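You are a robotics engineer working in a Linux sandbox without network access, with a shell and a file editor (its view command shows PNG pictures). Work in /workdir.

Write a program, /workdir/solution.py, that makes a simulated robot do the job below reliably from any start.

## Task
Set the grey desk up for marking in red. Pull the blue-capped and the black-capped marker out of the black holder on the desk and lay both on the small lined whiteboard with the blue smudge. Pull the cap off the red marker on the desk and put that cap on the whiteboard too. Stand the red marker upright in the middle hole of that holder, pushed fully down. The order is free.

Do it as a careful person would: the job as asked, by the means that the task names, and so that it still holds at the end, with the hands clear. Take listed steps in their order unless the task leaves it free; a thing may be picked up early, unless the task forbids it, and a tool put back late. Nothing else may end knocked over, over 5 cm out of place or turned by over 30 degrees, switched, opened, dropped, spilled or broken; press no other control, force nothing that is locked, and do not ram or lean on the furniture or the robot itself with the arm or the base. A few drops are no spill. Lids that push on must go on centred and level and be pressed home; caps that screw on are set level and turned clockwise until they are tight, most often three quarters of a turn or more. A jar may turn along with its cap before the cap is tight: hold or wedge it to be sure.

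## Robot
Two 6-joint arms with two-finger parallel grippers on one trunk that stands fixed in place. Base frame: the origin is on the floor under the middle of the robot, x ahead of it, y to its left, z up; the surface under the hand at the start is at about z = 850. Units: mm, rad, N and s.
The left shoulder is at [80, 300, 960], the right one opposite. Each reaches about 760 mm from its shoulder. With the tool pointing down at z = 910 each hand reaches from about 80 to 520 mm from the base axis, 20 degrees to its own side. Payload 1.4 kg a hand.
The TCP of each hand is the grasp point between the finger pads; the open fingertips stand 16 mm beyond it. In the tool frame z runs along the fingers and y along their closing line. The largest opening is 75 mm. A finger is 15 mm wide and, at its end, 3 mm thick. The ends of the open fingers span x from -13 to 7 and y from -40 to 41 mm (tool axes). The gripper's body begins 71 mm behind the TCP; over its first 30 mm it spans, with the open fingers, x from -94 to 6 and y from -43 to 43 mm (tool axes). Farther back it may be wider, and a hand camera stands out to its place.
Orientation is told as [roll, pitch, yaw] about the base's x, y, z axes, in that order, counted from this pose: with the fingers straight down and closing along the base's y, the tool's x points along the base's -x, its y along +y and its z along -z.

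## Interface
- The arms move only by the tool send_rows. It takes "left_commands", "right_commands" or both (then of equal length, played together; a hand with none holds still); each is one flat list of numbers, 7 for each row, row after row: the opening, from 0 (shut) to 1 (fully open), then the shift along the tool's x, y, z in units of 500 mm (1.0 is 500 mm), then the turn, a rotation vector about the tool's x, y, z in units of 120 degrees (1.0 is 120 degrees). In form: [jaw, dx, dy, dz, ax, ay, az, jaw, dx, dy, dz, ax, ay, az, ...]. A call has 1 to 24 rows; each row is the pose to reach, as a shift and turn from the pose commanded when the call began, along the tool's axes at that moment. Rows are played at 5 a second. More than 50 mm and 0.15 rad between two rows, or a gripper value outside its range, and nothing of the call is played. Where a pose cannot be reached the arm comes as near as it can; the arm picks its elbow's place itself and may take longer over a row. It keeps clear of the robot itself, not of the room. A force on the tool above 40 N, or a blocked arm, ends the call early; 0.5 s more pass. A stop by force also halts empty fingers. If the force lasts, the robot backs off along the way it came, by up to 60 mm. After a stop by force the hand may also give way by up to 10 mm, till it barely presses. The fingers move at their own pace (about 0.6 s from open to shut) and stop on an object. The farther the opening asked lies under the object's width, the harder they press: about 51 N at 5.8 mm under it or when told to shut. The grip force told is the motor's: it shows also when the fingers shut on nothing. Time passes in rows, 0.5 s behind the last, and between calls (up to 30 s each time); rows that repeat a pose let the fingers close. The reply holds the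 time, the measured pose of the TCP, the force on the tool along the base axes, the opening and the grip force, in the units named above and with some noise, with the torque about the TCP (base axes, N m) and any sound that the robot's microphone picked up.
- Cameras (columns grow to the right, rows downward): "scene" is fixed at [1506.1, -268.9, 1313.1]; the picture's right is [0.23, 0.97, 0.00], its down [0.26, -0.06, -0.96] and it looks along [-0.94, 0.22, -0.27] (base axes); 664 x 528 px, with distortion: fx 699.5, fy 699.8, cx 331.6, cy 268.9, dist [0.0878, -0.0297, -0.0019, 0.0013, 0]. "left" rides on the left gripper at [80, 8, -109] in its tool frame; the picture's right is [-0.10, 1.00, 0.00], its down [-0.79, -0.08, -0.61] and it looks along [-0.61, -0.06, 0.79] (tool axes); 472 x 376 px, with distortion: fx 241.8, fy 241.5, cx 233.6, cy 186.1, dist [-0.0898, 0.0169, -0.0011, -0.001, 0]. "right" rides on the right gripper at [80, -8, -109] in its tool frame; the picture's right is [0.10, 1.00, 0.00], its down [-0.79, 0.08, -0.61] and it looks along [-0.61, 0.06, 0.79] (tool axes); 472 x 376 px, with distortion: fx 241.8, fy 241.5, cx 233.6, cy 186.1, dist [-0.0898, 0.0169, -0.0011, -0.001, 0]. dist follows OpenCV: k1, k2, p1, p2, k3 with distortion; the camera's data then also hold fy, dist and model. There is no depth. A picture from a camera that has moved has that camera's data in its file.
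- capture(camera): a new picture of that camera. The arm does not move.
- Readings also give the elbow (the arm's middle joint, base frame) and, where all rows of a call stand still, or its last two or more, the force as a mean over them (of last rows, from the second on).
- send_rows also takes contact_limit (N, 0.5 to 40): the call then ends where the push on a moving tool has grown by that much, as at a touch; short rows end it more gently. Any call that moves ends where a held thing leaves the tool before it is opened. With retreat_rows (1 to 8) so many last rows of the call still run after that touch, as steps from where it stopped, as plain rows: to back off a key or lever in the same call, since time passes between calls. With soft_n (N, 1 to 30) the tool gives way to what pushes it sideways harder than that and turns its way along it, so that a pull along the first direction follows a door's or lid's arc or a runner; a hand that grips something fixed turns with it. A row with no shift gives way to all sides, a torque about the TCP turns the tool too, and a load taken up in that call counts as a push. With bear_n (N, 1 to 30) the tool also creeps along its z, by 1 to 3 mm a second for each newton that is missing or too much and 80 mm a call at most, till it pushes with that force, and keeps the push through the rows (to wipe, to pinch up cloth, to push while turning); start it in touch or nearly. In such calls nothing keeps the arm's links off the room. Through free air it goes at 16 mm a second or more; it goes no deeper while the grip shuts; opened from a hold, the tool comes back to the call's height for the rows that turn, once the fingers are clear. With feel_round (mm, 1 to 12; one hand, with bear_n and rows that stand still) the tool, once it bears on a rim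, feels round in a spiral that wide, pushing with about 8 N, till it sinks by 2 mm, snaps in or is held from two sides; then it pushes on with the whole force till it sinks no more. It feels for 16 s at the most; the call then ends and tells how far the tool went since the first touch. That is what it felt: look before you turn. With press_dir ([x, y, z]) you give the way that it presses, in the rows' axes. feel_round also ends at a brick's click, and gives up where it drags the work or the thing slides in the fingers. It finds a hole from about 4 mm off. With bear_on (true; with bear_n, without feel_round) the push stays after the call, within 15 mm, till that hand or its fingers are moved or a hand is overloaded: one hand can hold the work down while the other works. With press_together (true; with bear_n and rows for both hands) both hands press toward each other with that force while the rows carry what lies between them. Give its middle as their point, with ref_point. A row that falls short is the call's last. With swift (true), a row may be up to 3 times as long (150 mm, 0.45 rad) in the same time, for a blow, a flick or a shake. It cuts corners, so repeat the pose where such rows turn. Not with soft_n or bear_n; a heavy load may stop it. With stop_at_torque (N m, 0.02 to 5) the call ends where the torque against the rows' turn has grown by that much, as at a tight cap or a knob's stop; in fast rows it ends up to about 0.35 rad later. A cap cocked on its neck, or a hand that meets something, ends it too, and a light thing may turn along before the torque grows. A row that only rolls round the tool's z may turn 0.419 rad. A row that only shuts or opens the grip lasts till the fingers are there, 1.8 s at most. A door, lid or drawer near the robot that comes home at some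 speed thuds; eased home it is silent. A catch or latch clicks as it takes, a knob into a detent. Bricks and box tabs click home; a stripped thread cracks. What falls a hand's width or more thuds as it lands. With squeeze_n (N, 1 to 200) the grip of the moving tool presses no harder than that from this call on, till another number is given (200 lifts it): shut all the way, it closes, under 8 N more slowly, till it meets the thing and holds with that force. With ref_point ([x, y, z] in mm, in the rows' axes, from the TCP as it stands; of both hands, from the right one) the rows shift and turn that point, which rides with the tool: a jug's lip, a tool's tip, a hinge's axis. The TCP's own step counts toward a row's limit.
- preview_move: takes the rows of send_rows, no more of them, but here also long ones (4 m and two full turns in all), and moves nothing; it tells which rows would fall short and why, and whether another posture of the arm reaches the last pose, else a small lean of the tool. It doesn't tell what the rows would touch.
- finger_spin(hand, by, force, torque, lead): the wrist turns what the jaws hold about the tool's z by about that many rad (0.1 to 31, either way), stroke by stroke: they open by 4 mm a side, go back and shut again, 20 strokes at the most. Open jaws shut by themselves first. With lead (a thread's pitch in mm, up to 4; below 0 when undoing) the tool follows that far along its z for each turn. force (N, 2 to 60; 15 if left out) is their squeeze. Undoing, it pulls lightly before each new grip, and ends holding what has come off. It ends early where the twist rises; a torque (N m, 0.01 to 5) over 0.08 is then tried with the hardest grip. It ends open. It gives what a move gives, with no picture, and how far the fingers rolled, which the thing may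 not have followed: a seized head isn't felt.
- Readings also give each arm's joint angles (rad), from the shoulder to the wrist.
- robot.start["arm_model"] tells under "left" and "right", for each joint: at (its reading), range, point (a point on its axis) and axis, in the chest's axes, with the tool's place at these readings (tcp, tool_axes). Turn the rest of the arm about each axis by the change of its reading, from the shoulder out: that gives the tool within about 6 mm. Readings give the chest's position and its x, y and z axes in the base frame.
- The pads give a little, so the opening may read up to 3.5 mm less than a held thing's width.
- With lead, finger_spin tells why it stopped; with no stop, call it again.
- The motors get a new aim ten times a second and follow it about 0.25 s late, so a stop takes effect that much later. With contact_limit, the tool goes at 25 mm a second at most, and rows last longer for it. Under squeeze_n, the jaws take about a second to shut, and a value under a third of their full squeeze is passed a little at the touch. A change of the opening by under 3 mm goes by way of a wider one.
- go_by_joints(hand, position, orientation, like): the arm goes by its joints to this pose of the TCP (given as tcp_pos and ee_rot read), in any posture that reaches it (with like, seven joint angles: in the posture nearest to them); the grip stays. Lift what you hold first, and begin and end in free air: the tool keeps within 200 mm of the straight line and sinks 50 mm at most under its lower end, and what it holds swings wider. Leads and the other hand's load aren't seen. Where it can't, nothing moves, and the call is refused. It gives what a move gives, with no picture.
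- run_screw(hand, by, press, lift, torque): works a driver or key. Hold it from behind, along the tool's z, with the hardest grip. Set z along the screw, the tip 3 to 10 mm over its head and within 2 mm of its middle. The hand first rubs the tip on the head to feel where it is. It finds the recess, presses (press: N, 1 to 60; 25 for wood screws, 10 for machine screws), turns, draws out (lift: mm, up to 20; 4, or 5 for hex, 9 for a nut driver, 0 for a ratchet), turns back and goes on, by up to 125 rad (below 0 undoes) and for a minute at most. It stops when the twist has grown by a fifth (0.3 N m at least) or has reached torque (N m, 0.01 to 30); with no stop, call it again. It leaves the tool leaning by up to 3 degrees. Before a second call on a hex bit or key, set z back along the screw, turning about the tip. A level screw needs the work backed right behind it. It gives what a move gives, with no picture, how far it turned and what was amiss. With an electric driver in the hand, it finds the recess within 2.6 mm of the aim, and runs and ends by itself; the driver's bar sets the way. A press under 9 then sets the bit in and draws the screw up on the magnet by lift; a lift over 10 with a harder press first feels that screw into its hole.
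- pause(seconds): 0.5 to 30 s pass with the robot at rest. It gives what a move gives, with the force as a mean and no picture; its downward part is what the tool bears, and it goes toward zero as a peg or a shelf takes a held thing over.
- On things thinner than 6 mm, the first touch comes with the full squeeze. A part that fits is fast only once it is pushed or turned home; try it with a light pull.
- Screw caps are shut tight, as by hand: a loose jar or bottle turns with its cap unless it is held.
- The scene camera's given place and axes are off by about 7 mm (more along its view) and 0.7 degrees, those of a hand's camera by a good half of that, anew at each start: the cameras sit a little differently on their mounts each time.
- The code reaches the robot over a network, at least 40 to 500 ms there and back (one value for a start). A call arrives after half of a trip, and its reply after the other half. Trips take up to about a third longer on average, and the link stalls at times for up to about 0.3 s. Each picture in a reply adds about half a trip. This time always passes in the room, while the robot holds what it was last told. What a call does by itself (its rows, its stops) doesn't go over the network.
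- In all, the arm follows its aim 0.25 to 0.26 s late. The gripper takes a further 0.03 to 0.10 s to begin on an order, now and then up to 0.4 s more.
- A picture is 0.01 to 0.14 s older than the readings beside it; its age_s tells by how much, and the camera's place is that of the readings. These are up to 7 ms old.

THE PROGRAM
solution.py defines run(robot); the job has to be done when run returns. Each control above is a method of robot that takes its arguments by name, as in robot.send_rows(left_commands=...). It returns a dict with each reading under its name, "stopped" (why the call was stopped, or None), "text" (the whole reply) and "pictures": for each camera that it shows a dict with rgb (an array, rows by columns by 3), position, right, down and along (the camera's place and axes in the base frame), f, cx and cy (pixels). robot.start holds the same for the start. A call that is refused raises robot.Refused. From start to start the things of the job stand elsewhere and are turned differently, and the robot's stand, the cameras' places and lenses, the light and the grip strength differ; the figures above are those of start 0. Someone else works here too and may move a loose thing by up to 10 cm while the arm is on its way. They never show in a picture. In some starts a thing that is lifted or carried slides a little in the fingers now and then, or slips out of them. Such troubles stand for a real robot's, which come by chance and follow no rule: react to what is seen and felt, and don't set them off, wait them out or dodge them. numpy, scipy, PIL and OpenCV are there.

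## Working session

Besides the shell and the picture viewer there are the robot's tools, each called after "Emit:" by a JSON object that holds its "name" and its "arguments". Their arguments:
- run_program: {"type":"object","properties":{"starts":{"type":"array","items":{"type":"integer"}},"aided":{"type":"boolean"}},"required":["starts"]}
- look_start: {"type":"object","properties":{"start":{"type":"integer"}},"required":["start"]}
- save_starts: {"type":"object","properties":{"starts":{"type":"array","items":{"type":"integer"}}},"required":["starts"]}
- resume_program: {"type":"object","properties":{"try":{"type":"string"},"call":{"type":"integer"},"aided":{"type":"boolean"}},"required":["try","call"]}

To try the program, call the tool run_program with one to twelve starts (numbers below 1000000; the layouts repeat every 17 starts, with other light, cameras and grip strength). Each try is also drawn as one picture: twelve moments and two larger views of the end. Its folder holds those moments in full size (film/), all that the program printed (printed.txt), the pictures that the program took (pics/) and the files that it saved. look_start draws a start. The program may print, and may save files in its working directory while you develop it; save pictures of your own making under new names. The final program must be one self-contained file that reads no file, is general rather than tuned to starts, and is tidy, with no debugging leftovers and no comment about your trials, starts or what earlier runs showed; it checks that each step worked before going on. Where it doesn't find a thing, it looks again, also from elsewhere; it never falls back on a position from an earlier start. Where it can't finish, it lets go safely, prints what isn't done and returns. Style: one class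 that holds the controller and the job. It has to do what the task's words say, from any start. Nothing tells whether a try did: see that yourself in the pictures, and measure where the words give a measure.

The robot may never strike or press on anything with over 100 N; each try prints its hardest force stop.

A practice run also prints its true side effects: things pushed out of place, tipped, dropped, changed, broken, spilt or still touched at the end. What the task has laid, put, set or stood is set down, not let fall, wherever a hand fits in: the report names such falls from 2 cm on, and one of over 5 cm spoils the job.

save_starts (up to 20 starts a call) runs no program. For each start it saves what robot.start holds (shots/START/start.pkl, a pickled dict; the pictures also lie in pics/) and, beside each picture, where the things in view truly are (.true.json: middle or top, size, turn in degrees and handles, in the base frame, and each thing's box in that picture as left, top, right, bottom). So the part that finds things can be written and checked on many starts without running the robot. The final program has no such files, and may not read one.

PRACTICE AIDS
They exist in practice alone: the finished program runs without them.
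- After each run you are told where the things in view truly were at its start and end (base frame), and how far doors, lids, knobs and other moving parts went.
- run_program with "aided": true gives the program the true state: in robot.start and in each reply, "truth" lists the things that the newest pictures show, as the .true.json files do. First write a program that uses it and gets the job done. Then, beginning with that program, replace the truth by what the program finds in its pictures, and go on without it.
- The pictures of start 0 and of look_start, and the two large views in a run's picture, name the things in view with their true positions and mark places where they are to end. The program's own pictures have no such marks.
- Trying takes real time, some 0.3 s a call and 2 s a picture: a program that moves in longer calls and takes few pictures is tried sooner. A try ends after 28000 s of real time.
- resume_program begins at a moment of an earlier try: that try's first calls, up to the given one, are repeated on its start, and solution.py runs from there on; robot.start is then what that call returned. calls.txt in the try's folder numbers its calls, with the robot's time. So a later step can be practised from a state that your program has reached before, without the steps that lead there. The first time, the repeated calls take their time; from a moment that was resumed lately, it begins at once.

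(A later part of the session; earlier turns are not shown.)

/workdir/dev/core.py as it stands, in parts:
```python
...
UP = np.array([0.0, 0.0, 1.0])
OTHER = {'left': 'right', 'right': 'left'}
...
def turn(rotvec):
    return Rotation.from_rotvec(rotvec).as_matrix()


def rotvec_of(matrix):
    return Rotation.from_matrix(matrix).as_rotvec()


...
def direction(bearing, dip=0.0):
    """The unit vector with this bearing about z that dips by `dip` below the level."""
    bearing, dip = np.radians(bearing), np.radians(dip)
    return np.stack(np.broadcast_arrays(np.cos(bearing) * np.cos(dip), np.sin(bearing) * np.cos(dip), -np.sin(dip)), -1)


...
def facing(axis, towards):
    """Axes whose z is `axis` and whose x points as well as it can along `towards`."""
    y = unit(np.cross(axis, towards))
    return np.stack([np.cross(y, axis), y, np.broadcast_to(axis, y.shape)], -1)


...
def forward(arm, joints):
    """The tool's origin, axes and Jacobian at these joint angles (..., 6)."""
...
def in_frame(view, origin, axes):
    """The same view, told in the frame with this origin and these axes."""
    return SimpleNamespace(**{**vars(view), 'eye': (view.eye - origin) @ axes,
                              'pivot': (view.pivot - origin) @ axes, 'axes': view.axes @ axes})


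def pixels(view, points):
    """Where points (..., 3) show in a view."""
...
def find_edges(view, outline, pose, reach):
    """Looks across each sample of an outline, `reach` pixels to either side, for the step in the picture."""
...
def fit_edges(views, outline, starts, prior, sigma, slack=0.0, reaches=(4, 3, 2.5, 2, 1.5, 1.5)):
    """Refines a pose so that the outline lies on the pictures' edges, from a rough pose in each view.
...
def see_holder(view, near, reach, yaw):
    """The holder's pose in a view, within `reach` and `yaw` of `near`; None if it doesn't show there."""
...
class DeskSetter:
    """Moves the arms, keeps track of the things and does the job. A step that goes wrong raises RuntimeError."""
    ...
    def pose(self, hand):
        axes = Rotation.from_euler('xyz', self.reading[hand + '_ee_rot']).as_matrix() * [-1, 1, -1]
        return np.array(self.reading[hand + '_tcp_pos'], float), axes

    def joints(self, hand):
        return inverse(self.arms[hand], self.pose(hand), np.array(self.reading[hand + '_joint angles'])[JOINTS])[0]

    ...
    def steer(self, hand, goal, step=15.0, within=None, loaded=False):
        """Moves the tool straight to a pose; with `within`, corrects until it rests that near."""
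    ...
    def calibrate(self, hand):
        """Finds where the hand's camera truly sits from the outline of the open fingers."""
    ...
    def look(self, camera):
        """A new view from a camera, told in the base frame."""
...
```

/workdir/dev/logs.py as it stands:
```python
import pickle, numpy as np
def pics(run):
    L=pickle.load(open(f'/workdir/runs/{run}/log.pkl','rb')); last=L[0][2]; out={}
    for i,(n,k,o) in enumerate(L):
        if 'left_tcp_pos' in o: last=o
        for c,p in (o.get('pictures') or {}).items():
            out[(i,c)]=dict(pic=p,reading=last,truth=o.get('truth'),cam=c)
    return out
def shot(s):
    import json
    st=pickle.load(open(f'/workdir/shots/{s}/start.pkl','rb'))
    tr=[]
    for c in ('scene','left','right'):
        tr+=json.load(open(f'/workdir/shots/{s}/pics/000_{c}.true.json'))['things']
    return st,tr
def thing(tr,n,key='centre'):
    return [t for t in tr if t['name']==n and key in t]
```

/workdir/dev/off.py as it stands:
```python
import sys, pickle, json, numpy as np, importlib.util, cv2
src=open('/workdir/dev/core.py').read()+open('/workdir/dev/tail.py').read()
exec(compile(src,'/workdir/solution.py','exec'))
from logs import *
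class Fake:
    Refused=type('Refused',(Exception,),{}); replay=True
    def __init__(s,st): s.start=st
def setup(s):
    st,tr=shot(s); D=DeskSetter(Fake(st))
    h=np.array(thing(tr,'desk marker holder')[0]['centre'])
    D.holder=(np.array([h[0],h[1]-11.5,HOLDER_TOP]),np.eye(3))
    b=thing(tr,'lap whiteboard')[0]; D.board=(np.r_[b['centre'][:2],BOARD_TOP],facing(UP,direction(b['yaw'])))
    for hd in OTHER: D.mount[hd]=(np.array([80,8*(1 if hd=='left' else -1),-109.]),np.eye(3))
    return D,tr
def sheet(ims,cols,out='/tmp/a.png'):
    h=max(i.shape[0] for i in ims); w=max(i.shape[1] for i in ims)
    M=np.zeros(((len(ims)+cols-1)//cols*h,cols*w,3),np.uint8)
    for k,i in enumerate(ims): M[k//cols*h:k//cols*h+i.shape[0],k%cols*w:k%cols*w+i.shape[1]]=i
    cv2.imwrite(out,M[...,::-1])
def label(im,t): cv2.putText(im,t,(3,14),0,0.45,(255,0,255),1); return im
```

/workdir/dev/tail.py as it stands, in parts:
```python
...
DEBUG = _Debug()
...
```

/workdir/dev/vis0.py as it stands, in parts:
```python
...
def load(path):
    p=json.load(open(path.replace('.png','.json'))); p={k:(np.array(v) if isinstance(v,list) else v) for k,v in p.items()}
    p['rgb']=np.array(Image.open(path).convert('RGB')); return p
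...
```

View /tmp/a.png

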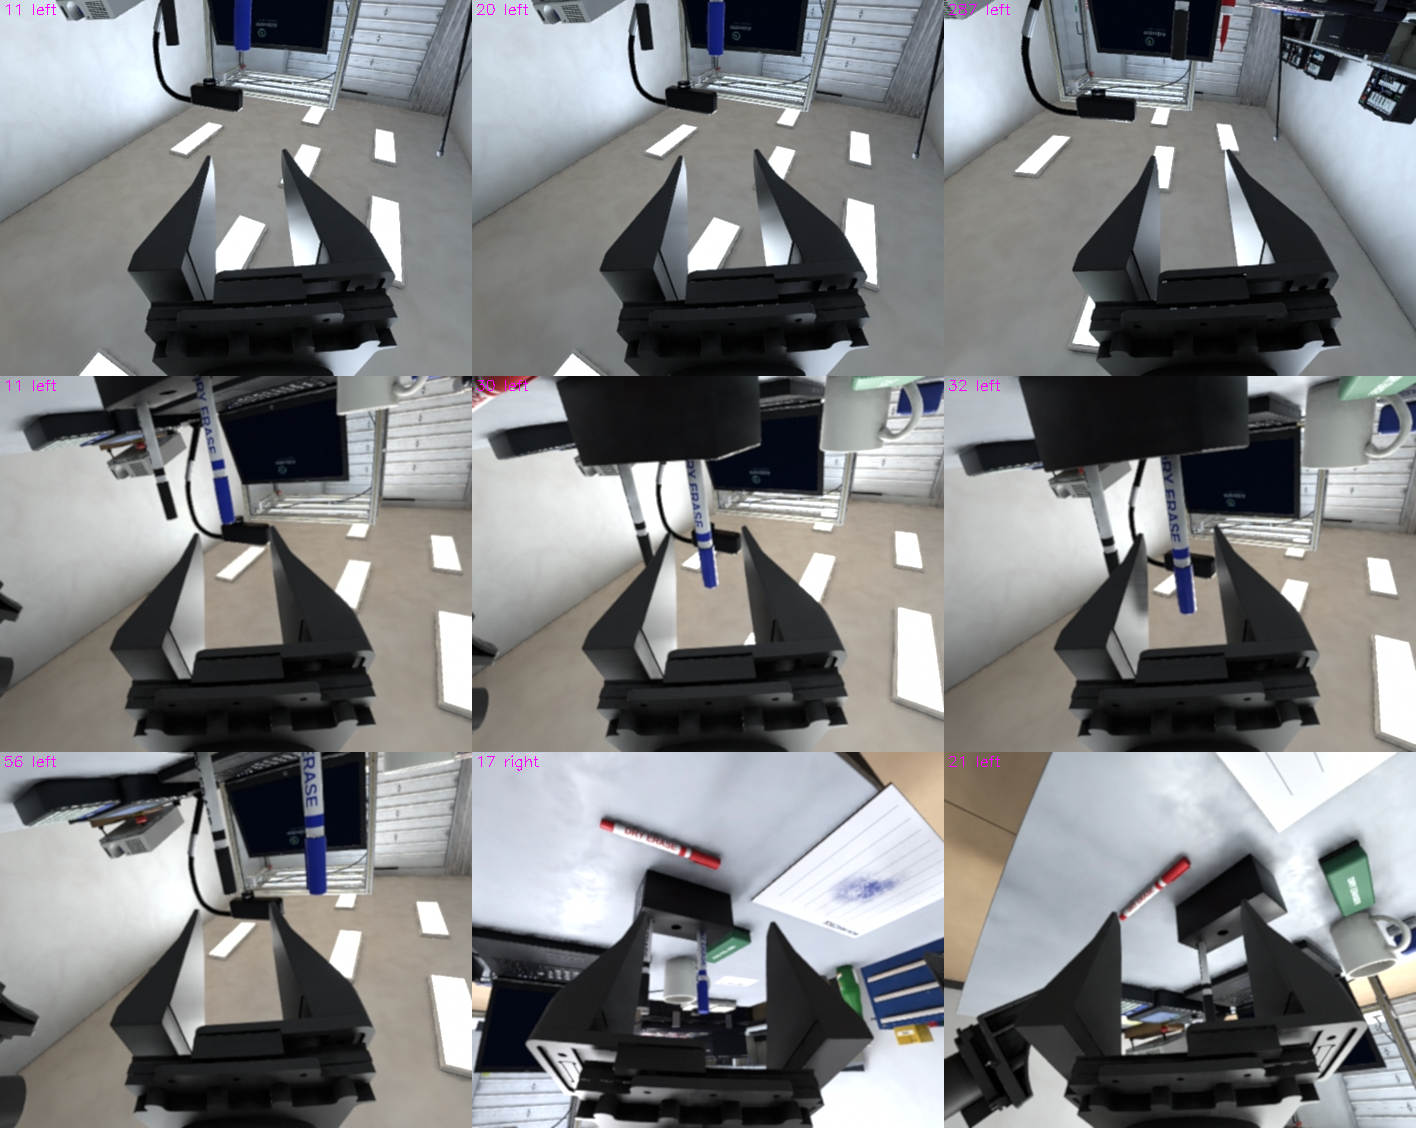

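```bash
cd /tmp/w; python3 /workdir/dev/replay.py 102 28,30,32 1.6; grep -E "mount|close_in" debug.txt
cd /workdir/dev; cat > p4.py <<'E'
"""true errors of the hands from views of the holder"""
from off import *
import glob
DEBUG.say=lambda *a:None
def views(run):
    L=pickle.load(open(run+'/log.pkl','rb')); D=DeskSetter(Fake(L[0][2])); 
    for h in OTHER: D.calibrate(h)
    tr={}
    for n,(name,k,o) in enumerate(L):
        for t in o.get('truth') or []:
            if 'centre' in t: tr[t['name']]=t
        if 'left_tcp_pos' in o: D.reading=o
        if name=='capture':
            D.robot.capture=lambda camera:o
            yield n,k['camera'],D.look(k['camera']),dict(tr),D
def true_holder(tr):
    t=tr['desk marker holder']; ax=facing(UP,direction(t['yaw']+90)); return np.r_[t['centre'][:2],912]+ax@[0,-11.5,0],ax
if __name__=='__main__':
  for run in sorted(glob.glob('/workdir/runs/01[12]_*'))[int(sys.argv[1])::2]:
    print(run); c=0; last=None
    for n,cam,v,tr,D in views(run):
        if cam=='scene': continue
        H=true_holder(tr); uv=pixels(v,H[0]+np.array([[0,0,-60.],[0,0,0]]))
        if not((uv>40).all() and (uv[:,0]<430).all() and (uv[:,1]<230).all()) or v.eye[2]<980: continue
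        if last is not None and np.linalg.norm(v.eye-last)<30: continue
        last=v.eye; v.tilt=6
        p=see_holder(v,H,(45,45),14)
        if p is None: print('  ',n,cam,'none'); continue
        sk=p[1]@H[1].T; T=D.pose(cam)
        true_tcp=H[0]+sk.T@(T[0]-p[0])
        print('  ',n,cam,'tcp',T[0].round(),'q',D.joints(cam),'skew',np.degrees(rotvec_of(sk)).round(1),'read-true',(T[0]-true_tcp).round(1))
E
python3 p4.py 0 > /tmp/o0 & python3 p4.py 1 > /tmp/o1; wait; cat /tmp/o0 /tmp/o1 | awk '/runs/{c=0} {c++; if(c<9)print}'
```

```text
/workdir/runs/011_start4
   63 right tcp [ 444. -125. 1016.] q [ 0.43  0.33  1.32  1.03  1.57 -0.01] skew [-3.1  1.8  0.9] read-true [ 1.3 -0.4 -3.1]
   66 right tcp [ 518. -125.  910.] q [ 0.5   0.95  0.74  1.37  1.73 -1.13] skew [-2.5  2.2  2. ] read-true [4.3 1.  0.4]
   115 left tcp [ 547.   16. 1013.] q [ 0.43  0.88  0.54  1.1   1.11 -0.55] skew [ 0.5 -0.3  0.9] read-true [ 1.5 -3.7  2.1]
   140 left tcp [ 391.  190. 1032.] q [0.32 0.19 1.41 1.23 1.57 0.03] skew [ 1.2 -0.9  2. ] read-true [-0.6 -4.  -1.8]
/workdir/runs/012_start101
   70 right tcp [ 439.  -76. 1020.] q [0.54 0.41 1.19 1.07 1.59 0.02] skew [-1.3  1.6 -0.8] read-true [1.8 2.4 2.7]
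   73 right tcp [514. -75. 912.] q [ 0.59  1.04  0.57  1.4   1.76 -1.01] skew [-0.9  0.8  0. ] read-true [0.5 1.2 1.5]
   122 left tcp [ 534.   66. 1020.] q [ 0.36  0.64  0.92  0.97  1.11 -0.56] skew [ 0.9  0.9 -1.1] read-true [ 4.2 -0.7 -1.6]
   147 left tcp [ 398.  250. 1037.] q [0.15 0.15 1.43 1.23 1.58 0.03] skew [ 1.2  1.4 -0.8] read-true [ 2.8  2.6 -1.3]
/workdir/runs/012_start103
   60 left tcp [513.  79. 910.] q [ 0.46  0.67  1.22  0.98  1.33 -1.63] skew [-0.1  0.8 -1.5] read-true [ 4.5  0.8 -1.2]
   71 right tcp [ 460. -152. 1030.] q [0.36 0.52 0.95 1.33 1.58 0.02] skew [ 0.8 -2.1  0.9] read-true [2.9 4.7 4.6]
   74 right tcp [ 518. -161.  919.] q [ 0.46  0.9   0.83  1.36  1.8  -1.16] skew [1.  0.3 1. ] read-true [0.6 7.8 4.3]
   122 left tcp [ 527.  -46. 1017.] q [ 0.59  0.86  0.58  0.98  1.34 -0.26] skew [ 0.5  0.4 -1.8] read-true [ 3.5  0.3 -1. ]
   147 left tcp [ 400.  111. 1032.] q [0.51 0.34 1.21 1.26 1.57 0.03] skew [ 0.4  0.9 -1.5] read-true [5.3 5.3 0.8]
/workdir/runs/012_start105
   63 right tcp [ 410. -111. 1030.] q [0.5  0.39 1.15 1.28 1.57 0.01] skew [-2.2  2.6  1.9] read-true [ 2.3 -2.3 -0.4]
   66 right none
   113 left tcp [ 503.   30. 1016.] q [ 0.44  0.59  1.01  0.93  1.1  -0.57] skew [-0.   0.  -2.4] read-true [ 3.2 -0.2  0.3]
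   148 left tcp [ 357.  214. 1036.] q [0.28 0.02 1.58 1.21 1.57 0.02] skew [ 0.6  1.5 -2.1] read-true [0.4 0.6 0.1]
/workdir/runs/012_start99
   17 right tcp [ 490. -101. 1018.] q [0.44 0.57 0.96 1.14 1.59 0.02] skew [ 0.1  1.2 -0.3] read-true [2.1 2.3 2.5]
   45 left tcp [481.   4. 997.] q [ 0.61  0.58  1.07  0.88  1.57 -0.01] skew [ 4.3  5.9 -4.7] read-true [ 11.6  10.9 -11.4]
   54 right tcp [ 490. -101. 1018.] q [0.43 0.57 0.96 1.14 1.58 0.02] skew [-0.   1.  -0.4] read-true [0.9 3.7 1.7]
   58 left tcp [481.   4. 998.] q [ 0.61  0.58  1.07  0.88  1.56 -0.01] skew [ 4.2  5.8 -5. ] read-true [ 12.3  12.2 -12.2]
   61 right tcp [ 505. -132. 1015.] q [0.36 0.57 0.97 1.13 1.58 0.02] skew [ 0.   1.2 -0.2] read-true [2.2 2.6 2.2]
   63 right tcp [ 361. -134. 1031.] q [0.5  0.16 1.45 1.21 1.58 0.03] skew [0.6 2.2 0.5] read-true [ 6.5 -0.9  6.9]
   66 left tcp [ 501.  146. 1015.] q [ 0.34  0.54  1.02  1.12  1.57 -0.01] skew [ 1.8  6.5 -5. ] read-true [  5.2   7.7 -10.1]
/workdir/runs/012_start100
   63 right tcp [ 404. -112. 1025.] q [0.5  0.35 1.22 1.24 1.58 0.02] skew [-1.2 -3.9  2.4] read-true [1.1 8.4 7. ]
   66 right none
   68 right none
   76 right tcp [ 464. -105.  910.] q [ 0.62  0.76  1.11  1.22  1.8  -1.02] skew [-0.4 -3.5  3.1] read-true [ 0.6 14.2  7. ]
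   113 left tcp [ 501.   25. 1018.] q [ 0.45  0.6   1.    0.94  1.1  -0.59] skew [0.1 0.3 2.8] read-true [-1.4 -5.6  3.2]
   140 left tcp [ 321.  143. 1028.] q [0.54 0.   1.63 1.18 1.57 0.01] skew [ 0.5 -1.7  3.4] read-true [ 2.9 -3.4  3.7]
/workdir/runs/012_start102
   17 right tcp [ 438. -121. 1021.] q [0.44 0.3  1.34 1.03 1.58 0.02] skew [-4.2 -1.9 -0.2] read-true [ 8.6 11.1 10.2]
   21 left tcp [ 447.  -30. 1011.] q [0.71 0.8  0.59 1.29 1.58 0.03] skew [-4.1 -1.2  2.8] read-true [ -0.6 -17.2  16.5]
   24 right tcp [ 500. -132. 1022.] q [0.37 0.56 0.96 1.15 1.58 0.03] skew [-3.4 -2.9  1.4] read-true [5.2 3.2 5.1]
   64 right tcp [ 438. -118. 1020.] q [0.45 0.31 1.32 1.04 1.59 0.02] skew [-4.2 -1.3  0. ] read-true [ 9.8  9.9 11.8]
   87 right tcp [ 520. -111.  915.] q [ 0.56  1.    0.67  1.39  1.85 -1.07] skew [-3.2 -3.2  3. ] read-true [ 2.7 12.1  9.3]
   89 right none
   96 right none
/workdir/runs/012_start104
   68 right tcp [ 413. -115. 1029.] q [0.48 0.39 1.15 1.27 1.58 0.01] skew [-4.3  1.3 -0.2] read-true [9.2 6.2 6.8]
   71 right tcp [ 476. -126.  912.] q [ 0.53  0.82  0.96  1.35  1.7  -1.08] skew [-3.2  0.7  2.1] read-true [3.4 4.4 5.2]
   118 left tcp [ 510.   11. 1014.] q [ 0.47  0.67  0.91  0.96  1.12 -0.56] skew [ 2.4  1.9 -0.3] read-true [ 3.8 -0.6 -6.3]
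   145 left tcp [ 373.  254. 1029.] q [0.14 0.04 1.58 1.18 1.57 0.02] skew [ 2.3  2.6 -0.5] read-true [ 7.3  0.8 -6.5]
/workdir/runs/012_start98
   4 right tcp [ 431.  -48. 1017.] q [0.6  0.43 1.17 1.06 1.58 0.02] skew [ 1.8 -2.2 -1.6] read-true [ 1.1  9.3 10.2]
   7 right tcp [ 416.  -57. 1032.] q [0.6  0.55 0.91 1.35 1.58 0.01] skew [ 2.  -2.2 -0.9] read-true [2.4 7.9 7.3]
   10 right tcp [ 463.  -67. 1015.] q [0.53 0.53 1.04 1.11 1.58 0.02] skew [ 1.7 -3.  -1.5] read-true [1.1 6.4 9.4]
   13 right tcp [ 419.  -60. 1032.] q [0.59 0.55 0.91 1.35 1.58 0.01] skew [ 1.9 -2.2 -1. ] read-true [2.2 8.5 8.5]
   16 left tcp [ 398.   35. 1017.] q [0.67 0.35 1.29 1.02 1.59 0.02] skew [-2.5  1.9  2. ] read-true [ 2.  -5.8  8.9]
   21 right tcp [ 466.  -69. 1018.] q [0.52 0.53 1.02 1.12 1.57 0.02] skew [ 1.7 -3.1 -1.3] read-true [-0.6  7.9  8.8]
   24 right tcp [ 416.  -58. 1030.] q [0.6  0.55 0.91 1.35 1.57 0.01] skew [ 1.7 -2.1 -1.2] read-true [2.7 8.9 8.3]Traceback (most recent call last):
  File "/workdir/dev/replay.py", line 26, in <module>
    try: DeskSetter(_Proxy(Replay(L[0][2]))).run()
                    ^^^^^^
NameError: name '_Proxy' is not defined
grep: debug.txt: No such file or directory
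```

View /tmp/a.png

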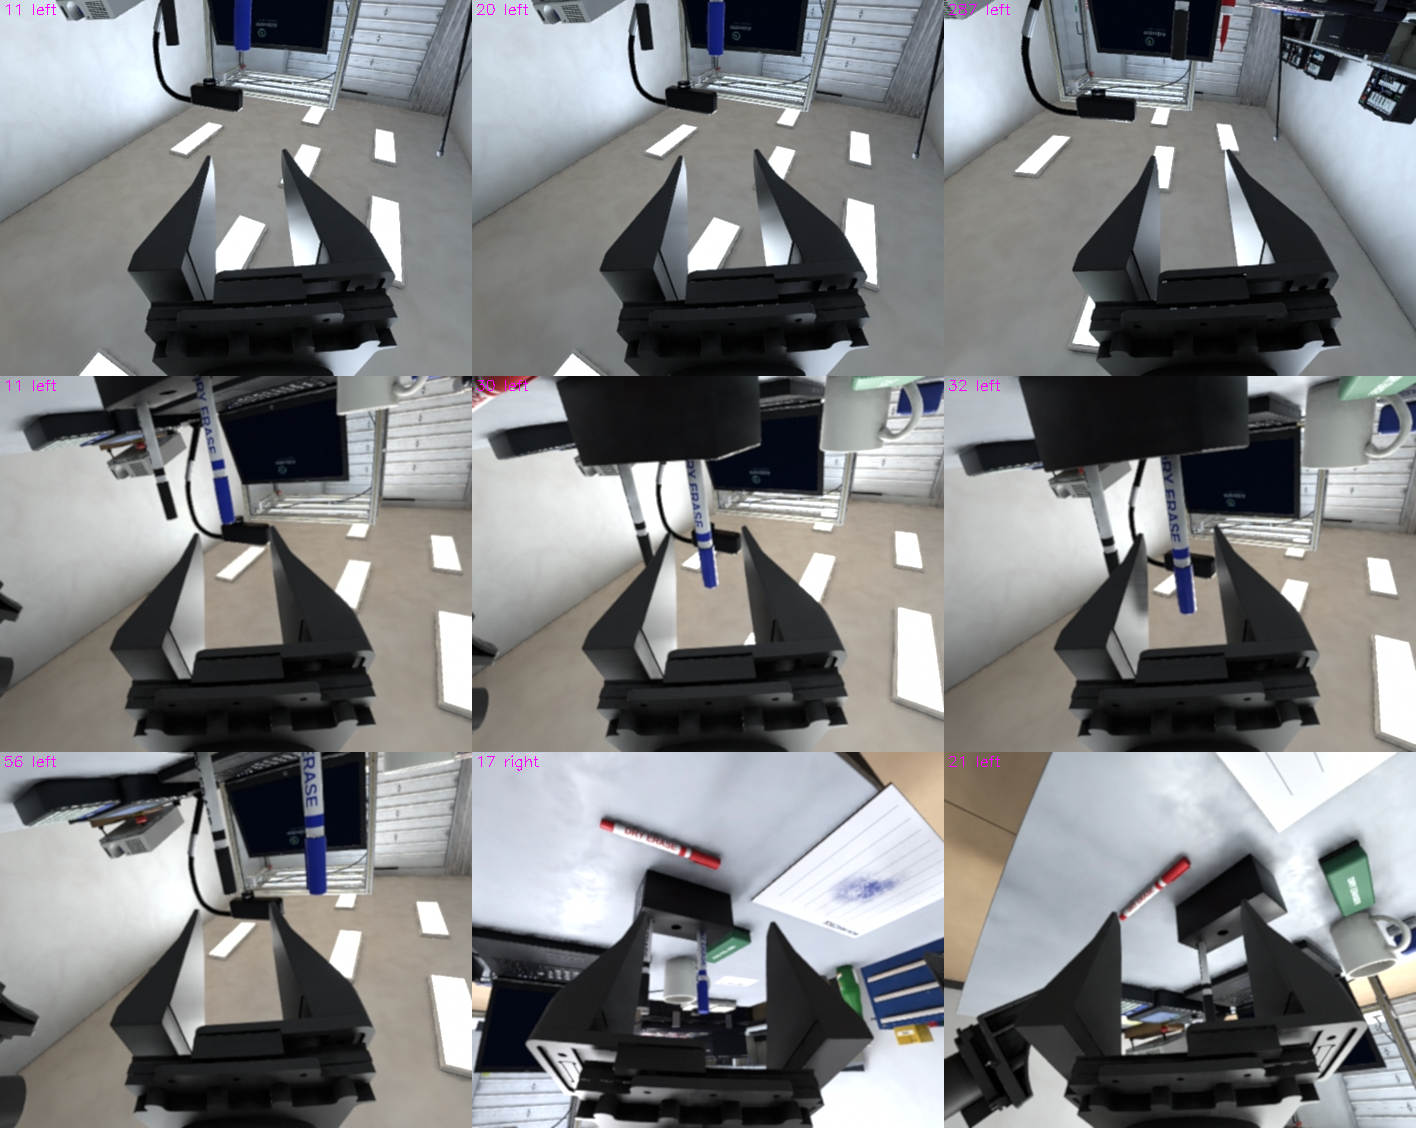

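```bash
cd /workdir/dev; sed -i 's/^from off import \*/from off import *\nimport off/; s/DeskSetter(_Proxy(/DeskSetter(off._Proxy(/' replay.py
cat > p5.py <<'E'
"""collects true hand poses from views of the holder and the board, with a growing joint offset model"""
from p4 import *
def true_board(tr):
    t=tr['lap whiteboard']; return np.r_[t['centre'][:2],855],facing(UP,direction(t['yaw']))
def solve(arm,obs,sig=np.radians([1,1,1,3,3,3])):
    d=np.zeros(6)
    for _ in range(4):
        A=[];b=[]
        for q,P in obs:
            o,a,J=forward(arm,q+d); w=np.r_[[1/2.]*3,[1/np.radians(.7)]*3]
            A.append(J*w[:,None]); b.append(np.r_[P[0]-o,rotvec_of(P[1]@a.T)]*w)
        A=np.vstack(A+[np.diag(1/sig)]); b=np.concatenate(b+[-d/sig]); d=d+np.linalg.lstsq(A,b,rcond=None)[0]
    return d
if __name__=='__main__':
  for run in sorted(glob.glob('/workdir/runs/01[12]_*'))[int(sys.argv[1])::2]:
    V=[(n,cam,v,tr,D.pose(cam),D.joints(cam),D.arms[cam]) for n,cam,v,tr,D in views(run) if cam!='scene']
    out={}
    for hand in OTHER:
        mine=[x for x in V if x[1]==hand]; obs=[]; meta=[]; d=np.zeros(6); seenq=[]
        def good(x):
            uv=pixels(x[2],true_holder(x[3])[0]+np.array([[0,0,-60.],[0,0,0]])); return (uv>40).all() and (uv[:,0]<430).all() and (uv[:,1]<230).all() and x[2].eye[2]>1050
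        for n,cam,v,tr,T,q,arm in sorted(mine,key=lambda x:not good(x)):
            if any(np.abs(q-p).max()<.06 for p in seenq): continue
            seenq.append(q)
            o,a,_=forward(arm,q+d); w=in_frame(in_frame(v,*T),-o@a,a.T)
            for nm,H,outl,see in (('H',true_holder(tr),holder_outline,see_holder),('B',true_board(tr),board_outline,see_board)):
                if not obs and nm=='B': continue
                if not obs: w.tilt=6; p=see(w,H,(45,45),14); m=1
                else:
                    f=fit_edges([w],outl,[H],H,[6,6,6,2,2,2],reaches=(9,6,4,3,2,1.5,1.5)); p=f.pose; m=f.match
                    e=find_edges(w,outl,p,2); m*= e.clear.mean()>.55
                if p is None or m<.5: continue
                sk=p[1]@H[1].T; obs.append((q,(H[0]+sk.T@(o-p[0]),sk.T@a))); meta.append((n,nm,round(m,2)))
            if obs: d=solve(arm,obs)
        out[hand]=(arm,obs,meta)
    pickle.dump(out,open('/tmp/w/obs_%s.pkl'%run.split('/')[-1],'wb'))
E
python3 p5.py 0 & python3 p5.py 1; wait
cat > p6.py <<'E'
from p5 import *
for f in sorted(glob.glob('/tmp/w/obs_*')):
    for hand,(arm,obs,meta) in pickle.load(open(f,'rb')).items():
        if not obs: continue
        d=solve(arm,obs); R=[]
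        for q,P in obs:
            o,a,_=forward(arm,q+d); R.append(np.r_[P[0]-o,np.degrees(rotvec_of(P[1]@a.T))])
        R=np.array(R); print(f[-12:-4],hand,len(obs),'d',np.degrees(d).round(1),'rms',np.sqrt((R**2).mean(0)).round(1))
        if len(sys.argv)>1 and sys.argv[1] in f:
            for m,r,(q,P) in zip(meta,R,obs): print('      ',m,q,r.round(1))
E
python3 p6.py start99
```

```text
1_start4 left 3 d [-0.7  0.2 -0.4  0.9 -1.7 -1.5] rms [2.  1.7 1.5 0.3 0.2 0.5]
1_start4 right 6 d [-0.4 -2.2  2.7 -2.2 -1.3  2.1] rms [4.5 2.2 4.8 0.3 1.2 0.4]
start100 left 3 d [-1.   0.2  0.3  0.8 -2.3 -3.6] rms [0.6 0.2 0.7 0.2 0.1 0.2]
start100 right 6 d [-1.8  0.9 -0.2  1.5 -2.   1.5] rms [2.  2.8 2.2 0.5 0.6 0.2]
start101 left 3 d [ 0.  -1.1  1.  -0.7 -0.3  1.2] rms [1.4 1.2 2.2 0.3 0.9 0.3]
start101 right 5 d [-0.2 -1.4  2.4 -1.8 -0.4 -0.2] rms [3.  1.  3.  0.3 0.7 0.3]
start102 left 9 d [-0.8  3.  -3.2  4.3  0.2 -3.6] rms [2.5 3.2 3.3 0.3 0.6 0.3]
start102 right 3 d [-2.1 -0.5  1.5  0.7 -4.2  0.7] rms [1.3 3.8 3.3 0.7 0.9 0.7]
start103 left 6 d [ 0.5 -1.1  1.6 -1.1  0.6  1.9] rms [1.2 1.9 1.3 0.3 0.5 0.3]
start103 right 5 d [-0.6  0.9 -0.6  1.3  0.3  0.1] rms [1.4 1.2 0.7 0.1 1.  0.3]
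start104 left 5 d [-0.5 -2.3  2.5 -2.1 -1.5  0.5] rms [3.1 1.2 4.9 0.5 1.2 0.4]
start104 right 3 d [-1.4 -1.9  3.6 -2.4 -2.8  0.3] rms [4.1 2.3 2.3 0.9 1.4 0.6]
start105 left 3 d [ 0.4 -0.8  0.9 -0.8  1.1  2.4] rms [1.5 1.1 1.9 0.4 0.7 0.2]
start105 right 5 d [ 0.4 -2.4  3.6 -3.8  0.4  3. ] rms [3.4 1.7 4.3 0.2 1.1 0.4]
_start98 left 4 d [ 0.4  0.3  0.2  0.6  1.3 -2.3] rms [1.9 2.6 3.1 0.3 0.8 0.2]
_start98 right 10 d [-1.   1.2 -0.3  1.8 -0.6 -2.2] rms [2.5 2.1 2.  0.4 0.7 0.3]
_start99 left 3 d [ 2.1 -3.4  3.6 -3.8  3.9  5.7] rms [4.9 3.3 3.2 1.3 2.7 0.3]
       (66, 'H', 1) [ 0.34  0.54  1.02  1.12  1.57 -0.01] [-2.8  2.3 -1.5 -1.1 -2.8  0.2]
       (141, 'H', np.float64(0.62)) [ 0.45  0.84  0.59  1.01  1.32 -0.27] [-6.9  5.  -5.1 -1.1 -2.6  0.5]
       (45, 'H', np.float64(0.66)) [ 0.61  0.58  1.07  0.88  1.57 -0.01] [-4.2 -1.3 -1.8 -1.7 -2.6 -0.1]
_start99 right 8 d [ 0.4 -0.9  1.4 -0.7  1.1  0.4] rms [1.1 2.9 2.1 0.4 0.4 0.6]
       (17, 'H', 1) [0.44 0.57 0.96 1.14 1.59 0.02] [ 0.8 -2.  -2.3  0.5 -0.4  0.8]
       (17, 'B', np.float64(0.96)) [0.44 0.57 0.96 1.14 1.59 0.02] [-0.7 -1.3  1.5  0.   0.1 -0. ]
       (61, 'H', np.float64(0.57)) [0.36 0.57 0.97 1.13 1.58 0.02] [ 0.4 -2.1 -2.4  0.6 -0.6  0.7]
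       (61, 'B', np.float64(0.96)) [0.36 0.57 0.97 1.13 1.58 0.02] [-0.6 -2.2  1.8  0.   0.1  0. ]
       (63, 'H', np.float64(0.58)) [0.5  0.16 1.45 1.21 1.58 0.03] [-1.9  1.2 -3.3  0.2 -1.   0.1]
       (63, 'B', np.float64(0.98)) [0.5  0.16 1.45 1.21 1.58 0.03] [-2.1  0.4  2.1  0.  -0.2 -0.3]
       (217, 'H', np.float64(0.56)) [0.44 0.53 1.03 1.12 1.58 0.02] [ 0.9  7.1 -0.9 -1.  -0.1 -1.2]
       (217, 'B', np.float64(0.95)) [0.44 0.53 1.03 1.12 1.58 0.02] [-0.5 -1.4  1.5 -0.1  0.1 -0.1]
```

```bash
cd /workdir/dev; cat > p7.py <<'E'
from p5 import *
def fit(arm,obs,sig,st,sb):
    x=np.zeros(12); sig=np.r_[np.radians(sig),[st]*3,[sb]*3]+1e-6
    def res(x):
        R=[]
        for q,P in obs:
            o,a,_=forward(arm,q+x[:6]); R.append(np.r_[P[0]-o-a@x[6:9]-x[9:],np.degrees(rotvec_of(P[1]@a.T))])
        return np.array(R)
    from scipy.optimize import least_squares
    r=least_squares(lambda x:np.r_[(res(x)/[2,2,2,.5,.5,.5]).ravel(),x/sig],x,x_scale=sig)
    return r.x,res(r.x)
for sig,st,sb in (([.4,.4,.4,5,5,5],0,0),([.4,.4,.4,5,5,5],8,0),([.4,.4,.4,5,5,5],0,8)):
  print(sig,st,sb); All=[]
  for f in sorted(glob.glob('/tmp/w/obs_*')):
    for hand,(arm,obs,meta) in pickle.load(open(f,'rb')).items():
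        if not obs: continue
        x,R=fit(arm,obs,sig,st,sb); All.append(R)
        print('  ',f[-12:-4],hand,len(obs),'d',np.degrees(x[:6]).round(1),(x[6:9]+x[9:]).round(1),'rms',np.sqrt((R**2).mean(0)).round(1))
  print(np.sqrt((np.vstack(All)**2).mean(0)))
E
python3 p7.py; python3 - <<'E'
import pickle,numpy as np
st=pickle.load(open('/workdir/shots/0/start.pkl','rb')); m=st['arm_model']['left']
for k in ('at','point','axis','tcp'): print(k,np.round(m[k],2).tolist())
E
```

```text
[0.4, 0.4, 0.4, 5, 5, 5] 0 0
   1_start4 left 3 d [-0.6  0.1 -0.1  0.6 -1.6 -1.5] [ 0.  0. -0.] rms [2.  1.9 1.8 0.3 0.2 0.5]
   1_start4 right 6 d [-0.3 -1.5  1.4 -1.5 -1.1  2.2] [-0.  0. -0.] rms [6.3 2.6 3.9 0.4 1.3 0.4]
   start100 left 3 d [-0.9  0.2  0.2  0.9 -2.2 -3.5] [ 0.  0. -0.] rms [0.9 0.9 0.7 0.3 0.1 0.2]
   start100 right 6 d [-1.7  0.8  0.   1.5 -1.9  1.7] [ 0. -0.  0.] rms [2.7 2.7 2.  0.5 0.6 0.2]
   start101 left 3 d [ 0.  -0.7  0.3 -0.4 -0.3  1.1] [ 0. -0. -0.] rms [2.8 1.3 2.2 0.3 0.9 0.3]
   start101 right 5 d [-0.2 -0.8  1.1 -1.1 -0.3 -0.1] [-0. -0. -0.] rms [4.6 1.4 2.5 0.4 0.8 0.3]
   start102 left 9 d [-0.7  2.  -1.4  3.2  0.3 -3.5] [ 0. -0.  0.] rms [4.3 3.3 3.4 0.3 0.7 0.4]
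   start102 right 3 d [-1.8 -0.   0.6  1.2 -3.9  1. ] [ 0. -0. -0.] rms [1.5 4.6 3.6 0.8 0.9 0.7]
   start103 left 6 d [ 0.5 -0.6  0.7 -0.6  0.6  1.8] [-0. -0. -0.] rms [2.3 1.8 1.4 0.4 0.6 0.3]
   start103 right 5 d [-0.5  0.6 -0.1  1.   0.3  0.1] [ 0. -0.  0.] rms [1.9 1.2 0.7 0.1 1.  0.3]
   start104 left 5 d [-0.5 -1.5  1.1 -1.5 -1.6  0.5] [-0.  0. -0.] rms [5.5 1.5 4.2 0.4 1.3 0.4]
   start104 right 3 d [-1.2 -0.7  1.2 -1.1 -2.7  0.6] [ 0. -0. -0.] rms [5.9 4.4 3.9 1.  1.6 0.6]
   start105 left 3 d [ 0.3 -0.5  0.4 -0.6  1.1  2.4] [ 0. -0. -0.] rms [2.6 1.1 2.  0.3 0.7 0.2]
   start105 right 5 d [ 0.4 -1.3  1.8 -2.7  0.6  3.1] [-0.  0. -0.] rms [6.2 2.3 3.5 0.4 1.4 0.4]
   _start98 left 4 d [ 0.4  0.2  0.3  0.5  1.3 -2.4] [ 0. -0. -0.] rms [1.9 2.7 3.2 0.4 0.7 0.2]
   _start98 right 10 d [-0.9  1.  -0.1  1.7 -0.5 -2.1] [ 0. -0.  0.] rms [2.8 2.  1.9 0.4 0.7 0.3]
   _start99 left 3 d [ 1.9 -1.9  0.8 -2.6  3.6  5.6] [ 0.  0. -0.] rms [9.5 3.3 4.6 1.1 2.6 0.3]
   _start99 right 8 d [ 0.4 -0.5  0.7 -0.3  1.1  0.4] [ 0. -0. -0.] rms [1.7 2.9 2.3 0.4 0.5 0.6]
[4.09 2.51 2.82 0.47 0.99 0.39]
[0.4, 0.4, 0.4, 5, 5, 5] 8 0
   1_start4 left 3 d [-0.3  0.3  0.   0.2 -1.6 -1.1] [ 1.5  2.7 -3.1] rms [2.2 1.7 1.1 0.3 0.1 0.6]
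   1_start4 right 6 d [-0.5 -0.   1.1 -3.3 -1.1  1.8] [  5.5   5.9 -10.8] rms [4.5 4.4 3.6 0.3 0.8 0.4]
   start100 left 3 d [-0.5  0.3  0.1  0.7 -2.1 -3.1] [ 1.9  3.1 -0.6] rms [0.4 1.3 0.8 0.2 0.2 0.2]
   start100 right 6 d [-1.2  0.6 -0.2  2.  -1.9  2.2] [ 2.1 -4.4  3.2] rms [2.3 3.  1.9 0.4 0.6 0.2]
   start101 left 3 d [ 0.1 -0.3 -0.1 -1.1 -0.3  1.2] [ 7.1 -1.5 -1.8] rms [1.2 1.  0.9 0.3 0.2 0.2]
   start101 right 5 d [-0.2  0.5  0.8 -2.5 -0.3 -0.2] [ 5.7  1.8 -9.6] rms [2.5 1.9 2.7 0.3 0.5 0.3]
   start102 left 9 d [-0.7  1.9 -1.2  3.3  0.3 -3.5] [-2.  -0.   0.3] rms [4.  3.7 3.7 0.3 0.6 0.3]
   start102 right 3 d [-0.2  0.   0.1  1.1 -3.6  2.5] [  4.2 -14.4   1.4] rms [1.7 3.2 3.3 0.6 0.8 0.7]
   start103 left 6 d [ 0.4 -0.6  0.5 -0.6  0.6  1.8] [ 1.8 -1.7  0.9] rms [2.  2.2 1.3 0.3 0.5 0.3]
   start103 right 5 d [-0.3  0.3 -0.1  1.4  0.3  0.4] [ 0.1 -2.2  2.5] rms [1.4 1.7 0.9 0.1 1.  0.3]
   start104 left 5 d [ 0.1 -0.6  0.  -2.4 -1.5  1.2] [12.4  2.9 -2.9] rms [3.2 2.2 4.  0.3 0.4 0.3]
   start104 right 3 d [-0.3 -0.7  0.3 -1.  -2.7  1.3] [12.3 -1.2  5.9] rms [3.1 5.1 1.  0.6 1.  0.6]
   start105 left 3 d [ 0.3 -0.2 -0.1 -1.   1.1  2.3] [ 5.6 -2.3 -0.5] rms [1.4 1.1 1.  0.4 0.2 0.2]
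   start105 right 5 d [-0.   0.1  1.4 -4.3  0.6  2.5] [ 5.4  7.  -9.5] rms [4.1 4.4 3.6 0.3 1.  0.4]
   _start98 left 4 d [ 0.2  0.4 -0.1  0.5  1.3 -2.5] [ 2.8 -2.3  0.4] rms [1.8 2.2 3.  0.4 0.7 0.2]
   _start98 right 10 d [-0.5  1.   0.   1.8 -0.5 -1.7] [ 0.1 -3.5  0.1] rms [2.1 2.8 1.7 0.3 0.6 0.3]
   _start99 left 3 d [ 0.7 -0.7 -0.2 -5.3  3.2  4.7] [ 20.7 -12.5 -10.1] rms [2.  4.  1.1 0.2 0.4 0.2]
   _start99 right 8 d [-0.1 -0.4 -0.  -0.1  0.9 -0. ] [3.8 3.6 1.6] rms [1.  2.9 2.2 0.4 0.4 0.6]
[2.68 3.03 2.52 0.34 0.62 0.37]
[0.4, 0.4, 0.4, 5, 5, 5] 0 8
   1_start4 left 3 d [-0.2  0.2 -0.   0.3 -1.6 -1. ] [0.3 4.4 1. ] rms [1.8 1.7 1.7 0.2 0.1 0.6]
   1_start4 right 6 d [-0.5 -0.3  0.1 -2.7 -1.   1.8] [-14.   -3.9  -0.6] rms [3.1 0.9 1.5 0.3 0.3 0.4]
   start100 left 3 d [-0.4  0.1  0.   1.1 -2.1 -3.1] [ 2.5  3.  -1.9] rms [1.3 1.  0.7 0.2 0.2 0.2]
   start100 right 6 d [-0.6 -0.   0.3  2.4 -1.9  2.7] [ 9.6 -5.4 -4. ] rms [2.1 1.8 1.6 0.2 0.5 0.2]
   start101 left 3 d [-0.3 -0.1 -0.  -1.4 -0.4  1. ] [-8.9 -0.2 -0.1] rms [0.7 1.4 1.6 0.2 0.2 0.2]
   start101 right 5 d [-0.6 -0.3  0.4 -1.5 -0.4 -0.6] [-8.7 -0.1 -2.4] rms [2.8 1.1 1.6 0.4 0.3 0.3]
   start102 left 9 d [-0.1  0.1 -0.3  4.6  0.3 -3.1] [14.3  0.5 -7.9] rms [1.4 2.  2.7 0.2 0.5 0.3]
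   start102 right 3 d [-0.1 -0.   0.1  1.2 -3.6  2.6] [  2.7 -14.6  -4.5] rms [1.3 3.1 3.3 0.6 0.8 0.7]
   start103 left 6 d [-0.2 -0.1 -0.  -0.9  0.5  1.2] [-8.4 -2.4 -1.1] rms [0.6 1.3 0.8 0.3 0.2 0.3]
   start103 right 5 d [0.1 0.1 0.  1.8 0.3 0.8] [ 6.2 -3.5 -2.8] rms [1.1 1.2 0.9 0.1 0.9 0.3]
   start104 left 5 d [-0.7 -0.2 -0.1 -2.7 -1.7  0.4] [-15.3   1.4   0.3] rms [1.9 1.2 1.8 0.2 0.3 0.2]
   start104 right 3 d [-0.2 -0.6 -0.2 -1.2 -2.7  1.3] [ -6.3 -13.3  -9.1] rms [2.8 1.  2.6 0.5 0.7 0.6]
   start105 left 3 d [ 0.   0.  -0.  -1.3  1.   2.1] [-7.6 -0.4 -0.6] rms [1.1 1.  1.3 0.3 0.3 0.2]
   start105 right 5 d [-0.1 -0.4  0.2 -3.2  0.7  2.3] [-14.4  -1.8  -3.5] rms [1.9 1.8 1.1 0.3 0.7 0.3]
   _start98 left 4 d [ 0.   0.1 -0.   1.   1.2 -2.7] [-0.2 -3.4 -2.7] rms [1.7 2.2 3.3 0.4 0.7 0.2]
   _start98 right 10 d [-0.5  0.   0.3  2.7 -0.5 -1.7] [ 8.1  0.6 -4.4] rms [2.1 1.2 1.5 0.2 0.6 0.3]
   _start99 left 3 d [ 0.4 -0.3 -0.1 -5.9  3.   4.5] [-29.3  -0.3  -2.4] rms [1.2 0.8 1.2 0.1 0.3 0.2]
   _start99 right 8 d [ 0.  -0.2  0.1 -0.4  0.9  0. ] [-4.8  1.2 -1.5] rms [1.2 2.8 2.2 0.4 0.4 0.6]
[1.84 1.7  1.89 0.31 0.51 0.36]
at [-0.0, 0.46, 0.0, 1.63, 1.04, 1.58, -0.01]
point [[60.0, 300.0, -40.9], [80.0, 300.1, 0.0], [80.0, 300.1, 0.0], [198.1, 300.5, 236.1], [440.6, 301.5, 166.7], [480.7, 301.7, 93.0], [441.5, 301.8, 57.4]]
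axis [[0.0, 0.0, -1.0], [-0.0, 1.0, 0.0], [0.0, 0.0, 0.0], [-0.0, 1.0, 0.0], [-0.0, 1.0, 0.0], [1.0, 0.0, 0.01], [-0.01, -0.01, 1.0]]
tcp [398.7, 302.8, -74.0]
```

```bash
cd /workdir/dev; cat > p8.py <<'E'
from p5 import *
import re
from scipy.optimize import least_squares
def true_of(arm,q,x):
    d=np.r_[0,0,0,x[:3]]; o,a,_=forward(arm,q+d); return o-(forward(arm,arm.at+d)[0]-arm.tcp)+x[3:6],a
def fit(arm,obs,sb):
    sig=np.r_[np.radians([4,4,4]),[sb]*3]
    def res(x):
        return np.array([np.r_[P[0]-true_of(arm,q,x)[0],np.degrees(rotvec_of(P[1]@true_of(arm,q,x)[1].T))] for q,P in obs])
    r=least_squares(lambda x:np.r_[(res(x)/[2,2,2,.5,.5,.5]).ravel(),x/sig],np.zeros(6),x_scale=sig)
    return r.x,res(r.x)
if __name__=='__main__':
  All=[]
  for f in sorted(glob.glob('/tmp/w/obs_*')):
    run='/workdir/runs/'+f.split('obs_')[1][:-4]; L=pickle.load(open(run+'/log.pkl','rb')); txt=open(run+'/printed.txt').read()
    for hand,(arm,obs,meta) in pickle.load(open(f,'rb')).items():
        x,R=fit(arm,obs,10); All.append(R)
        print(f[-12:-4],hand,len(obs),'d',np.degrees(x[:3]).round(1),x[3:].round(1),'rms',np.sqrt((R**2).mean(0)).round(1))
        for m in re.finditer(r'\[(\d+)\] close_in (blue|black) \S+ \S+ \[(.*?)\] \[.*?\] skew \[(.*?)\]\n\[\d+\] steer (\w+).*\n(?:\[\d+\] steer.*\n)*(\s+T|Could not .*missed)',txt):
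            if m[5]!=hand: continue
            n=int(m[1]); D=DeskSetter(Fake(L[0][2])); D.reading=L[n-1][2]; T=D.pose(hand); p=np.array(m[3].split(),float); sk=turn(np.radians(np.array(m[4].split(),float)))
            loc=(sk@(p-T[0]))@T[1]; o,a=true_of(arm,D.joints(hand),x)
            tr=[t for k in L[:n] for t in k[2].get('truth') or [] if t['name']==m[2]+' marker'][-1]
            print('       ',n,m[2],'read-true',(p-tr['centre']-[0,0,5]).round(1),'model-true',(o+a@loc-tr['centre']-[0,0,5]).round(1),'skew est',m[4],'model',np.degrees(rotvec_of(T[1]@a.T)).round(1),m[6][:5])
  print(np.sqrt((np.vstack(All)**2).mean(0)))
E
python3 p8.py
```

```text
1_start4 left 3 d [ 0.5 -1.5 -0.9] [-0.2  1.6  0.4] rms [1.8 1.8 1.9 0.2 0.1 0.6]
        15 blue read-true [-1.6 -3.4  4.3] model-true [-2.2 -0.9  2.5] skew est -0.72 -0.28  1.95 model [-0.9  0.   1.6]      
        41 black read-true [ 0.8 -0.9  4.7] model-true [-0.4  1.5  3. ] skew est -2.05 -0.22  0.97 model [-0.8  0.1  1.6]      
1_start4 right 6 d [-2.8 -0.8  2.2] [-2.1 -3.2 -1.2] rms [3.6 1.1 1.5 0.2 0.4 0.4]
start100 left 3 d [ 1.1 -2.  -2.7] [-0.5  1.5 -1.6] rms [1.7 1.6 0.7 0.2 0.3 0.2]
        42 black read-true [-4.9 -3.  10.4] model-true [-4.2 -0.3  3.4] skew est -4.53  0.81  1.86 model [-2.6  0.9  2.1]      
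start100 right 6 d [ 2.7 -1.7  3.3] [ 0.2 -1.8 -2.7] rms [3.  1.7 1.6 0.2 0.5 0.2]
start101 left 3 d [-1.6 -0.3  1.2] [-2.6 -0.4 -0.7] rms [0.9 1.7 1.5 0.3 0.2 0.2]
        15 blue read-true [ 3.3  5.1 -5. ] model-true [-5.   3.7  1.7] skew est  0.8   0.62 -0.85 model [1.8 0.8 0.1]      
        42 black read-true [ 5.  -0.7 -2.7] model-true [-3.6 -2.   4.1] skew est 0.85 0.33 1.31 model [1.9 0.6 0.2]      
start101 right 5 d [-1.4 -0.1 -0.1] [-1.8 -3.9 -3.1] rms [3.9 1.4 1.7 0.3 0.4 0.3]
start102 left 9 d [ 4.4  0.3 -3. ] [-3.3  4.1 -3.5] rms [1.4 2.  2.8 0.2 0.5 0.3]
        32 blue read-true [-32.    6.3  20.3] model-true [-21.8  14.6  -5.4] skew est -1.23  1.49  0.15 model [-5.  -2.   0.2] Could
        46 blue read-true [-31.    6.   20.7] model-true [-20.5  14.2  -5. ] skew est -2.17  1.18  1.67 model [-4.9 -2.   0.2] Could
start102 right 3 d [ 1.2 -3.6  2.7] [-1.9 -3.4 -3.4] rms [1.3 3.1 3.3 0.6 0.8 0.7]
start103 left 6 d [-1.1  0.6  1.4] [-3.6 -0.3 -1.2] rms [0.8 1.4 0.8 0.3 0.2 0.3]
        15 blue read-true [ 1.7  0.7 -2.2] model-true [-4.9 -0.6  1.7] skew est  1.32 -0.06 -0.65 model [ 1.7  0.1 -0.7]      
        45 black read-true [ 2.  -1.  -2.1] model-true [-4.5 -2.4  1.9] skew est  0.77 -0.82  0.41 model [ 1.7 -0.1 -0.7]      
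start103 right 5 d [1.9 0.3 0.7] [-1.5 -3.  -2.1] rms [1.  1.2 0.9 0.1 0.9 0.3]
start104 left 5 d [-3.2 -1.4  1.1] [-2.   1.4  0. ] rms [3.1 1.8 1.6 0.3 0.3 0.3]
        42 black read-true [ 9.2 -1.9 -9.2] model-true [-6.8 -2.   6. ] skew est 1.31 2.27 2.22 model [3.  1.6 1.3]      
start104 right 3 d [-2.  -2.6  1.5] [ 0.8 -7.5 -5.3] rms [3.6 1.2 3.2 0.5 0.7 0.6]
start105 left 3 d [-1.4  1.   2.1] [-2.   0.9 -1.7] rms [1.1 1.  1.4 0.4 0.3 0.2]
        15 blue read-true [ 4.7  3.6 -3. ] model-true [-0.9  3.2  1.9] skew est  1.84 -0.25 -1.74 model [ 2.3 -0.1 -1.2]      
start105 right 5 d [-3.4  0.7  2.4] [-1.2 -3.  -4. ] rms [2.1 2.1 1.2 0.2 0.7 0.3]
_start98 left 4 d [ 1.   1.2 -2.7] [-4.   2.  -2.1] rms [1.7 2.2 3.3 0.4 0.7 0.2]
        32 blue read-true [-7.7  2.4  7.4] model-true [-5.2  4.2  0.5] skew est -2.85 -1.07 -2.03 model [-3.   0.6 -1. ]      
        63 black read-true [-3.7  0.2 11.4] model-true [-0.8  1.2  4.3] skew est -3.22  0.64 -1.29 model [-2.7  1.  -1.1]      
_start98 right 10 d [ 3.1 -0.3 -1.2] [-2.5 -1.9 -3.5] rms [2.6 1.2 1.5 0.2 0.6 0.3]
_start99 left 3 d [-6.4  2.8  4.2] [-5.7  2.3 -3.6] rms [1.4 1.  1.2 0.1 0.3 0.2]
        175 blue read-true [ 21.3  10.  -18.9] model-true [ 1.4  6.5 -0. ] skew est  2.76 -0.31 -5.36 model [ 3.2  2.4 -3.2]      
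_start99 right 8 d [-0.5  0.9  0. ] [-3.6 -1.8 -1.1] rms [1.2 2.8 2.2 0.4 0.4 0.6]
[2.29 1.79 1.95 0.3  0.51 0.37]
```

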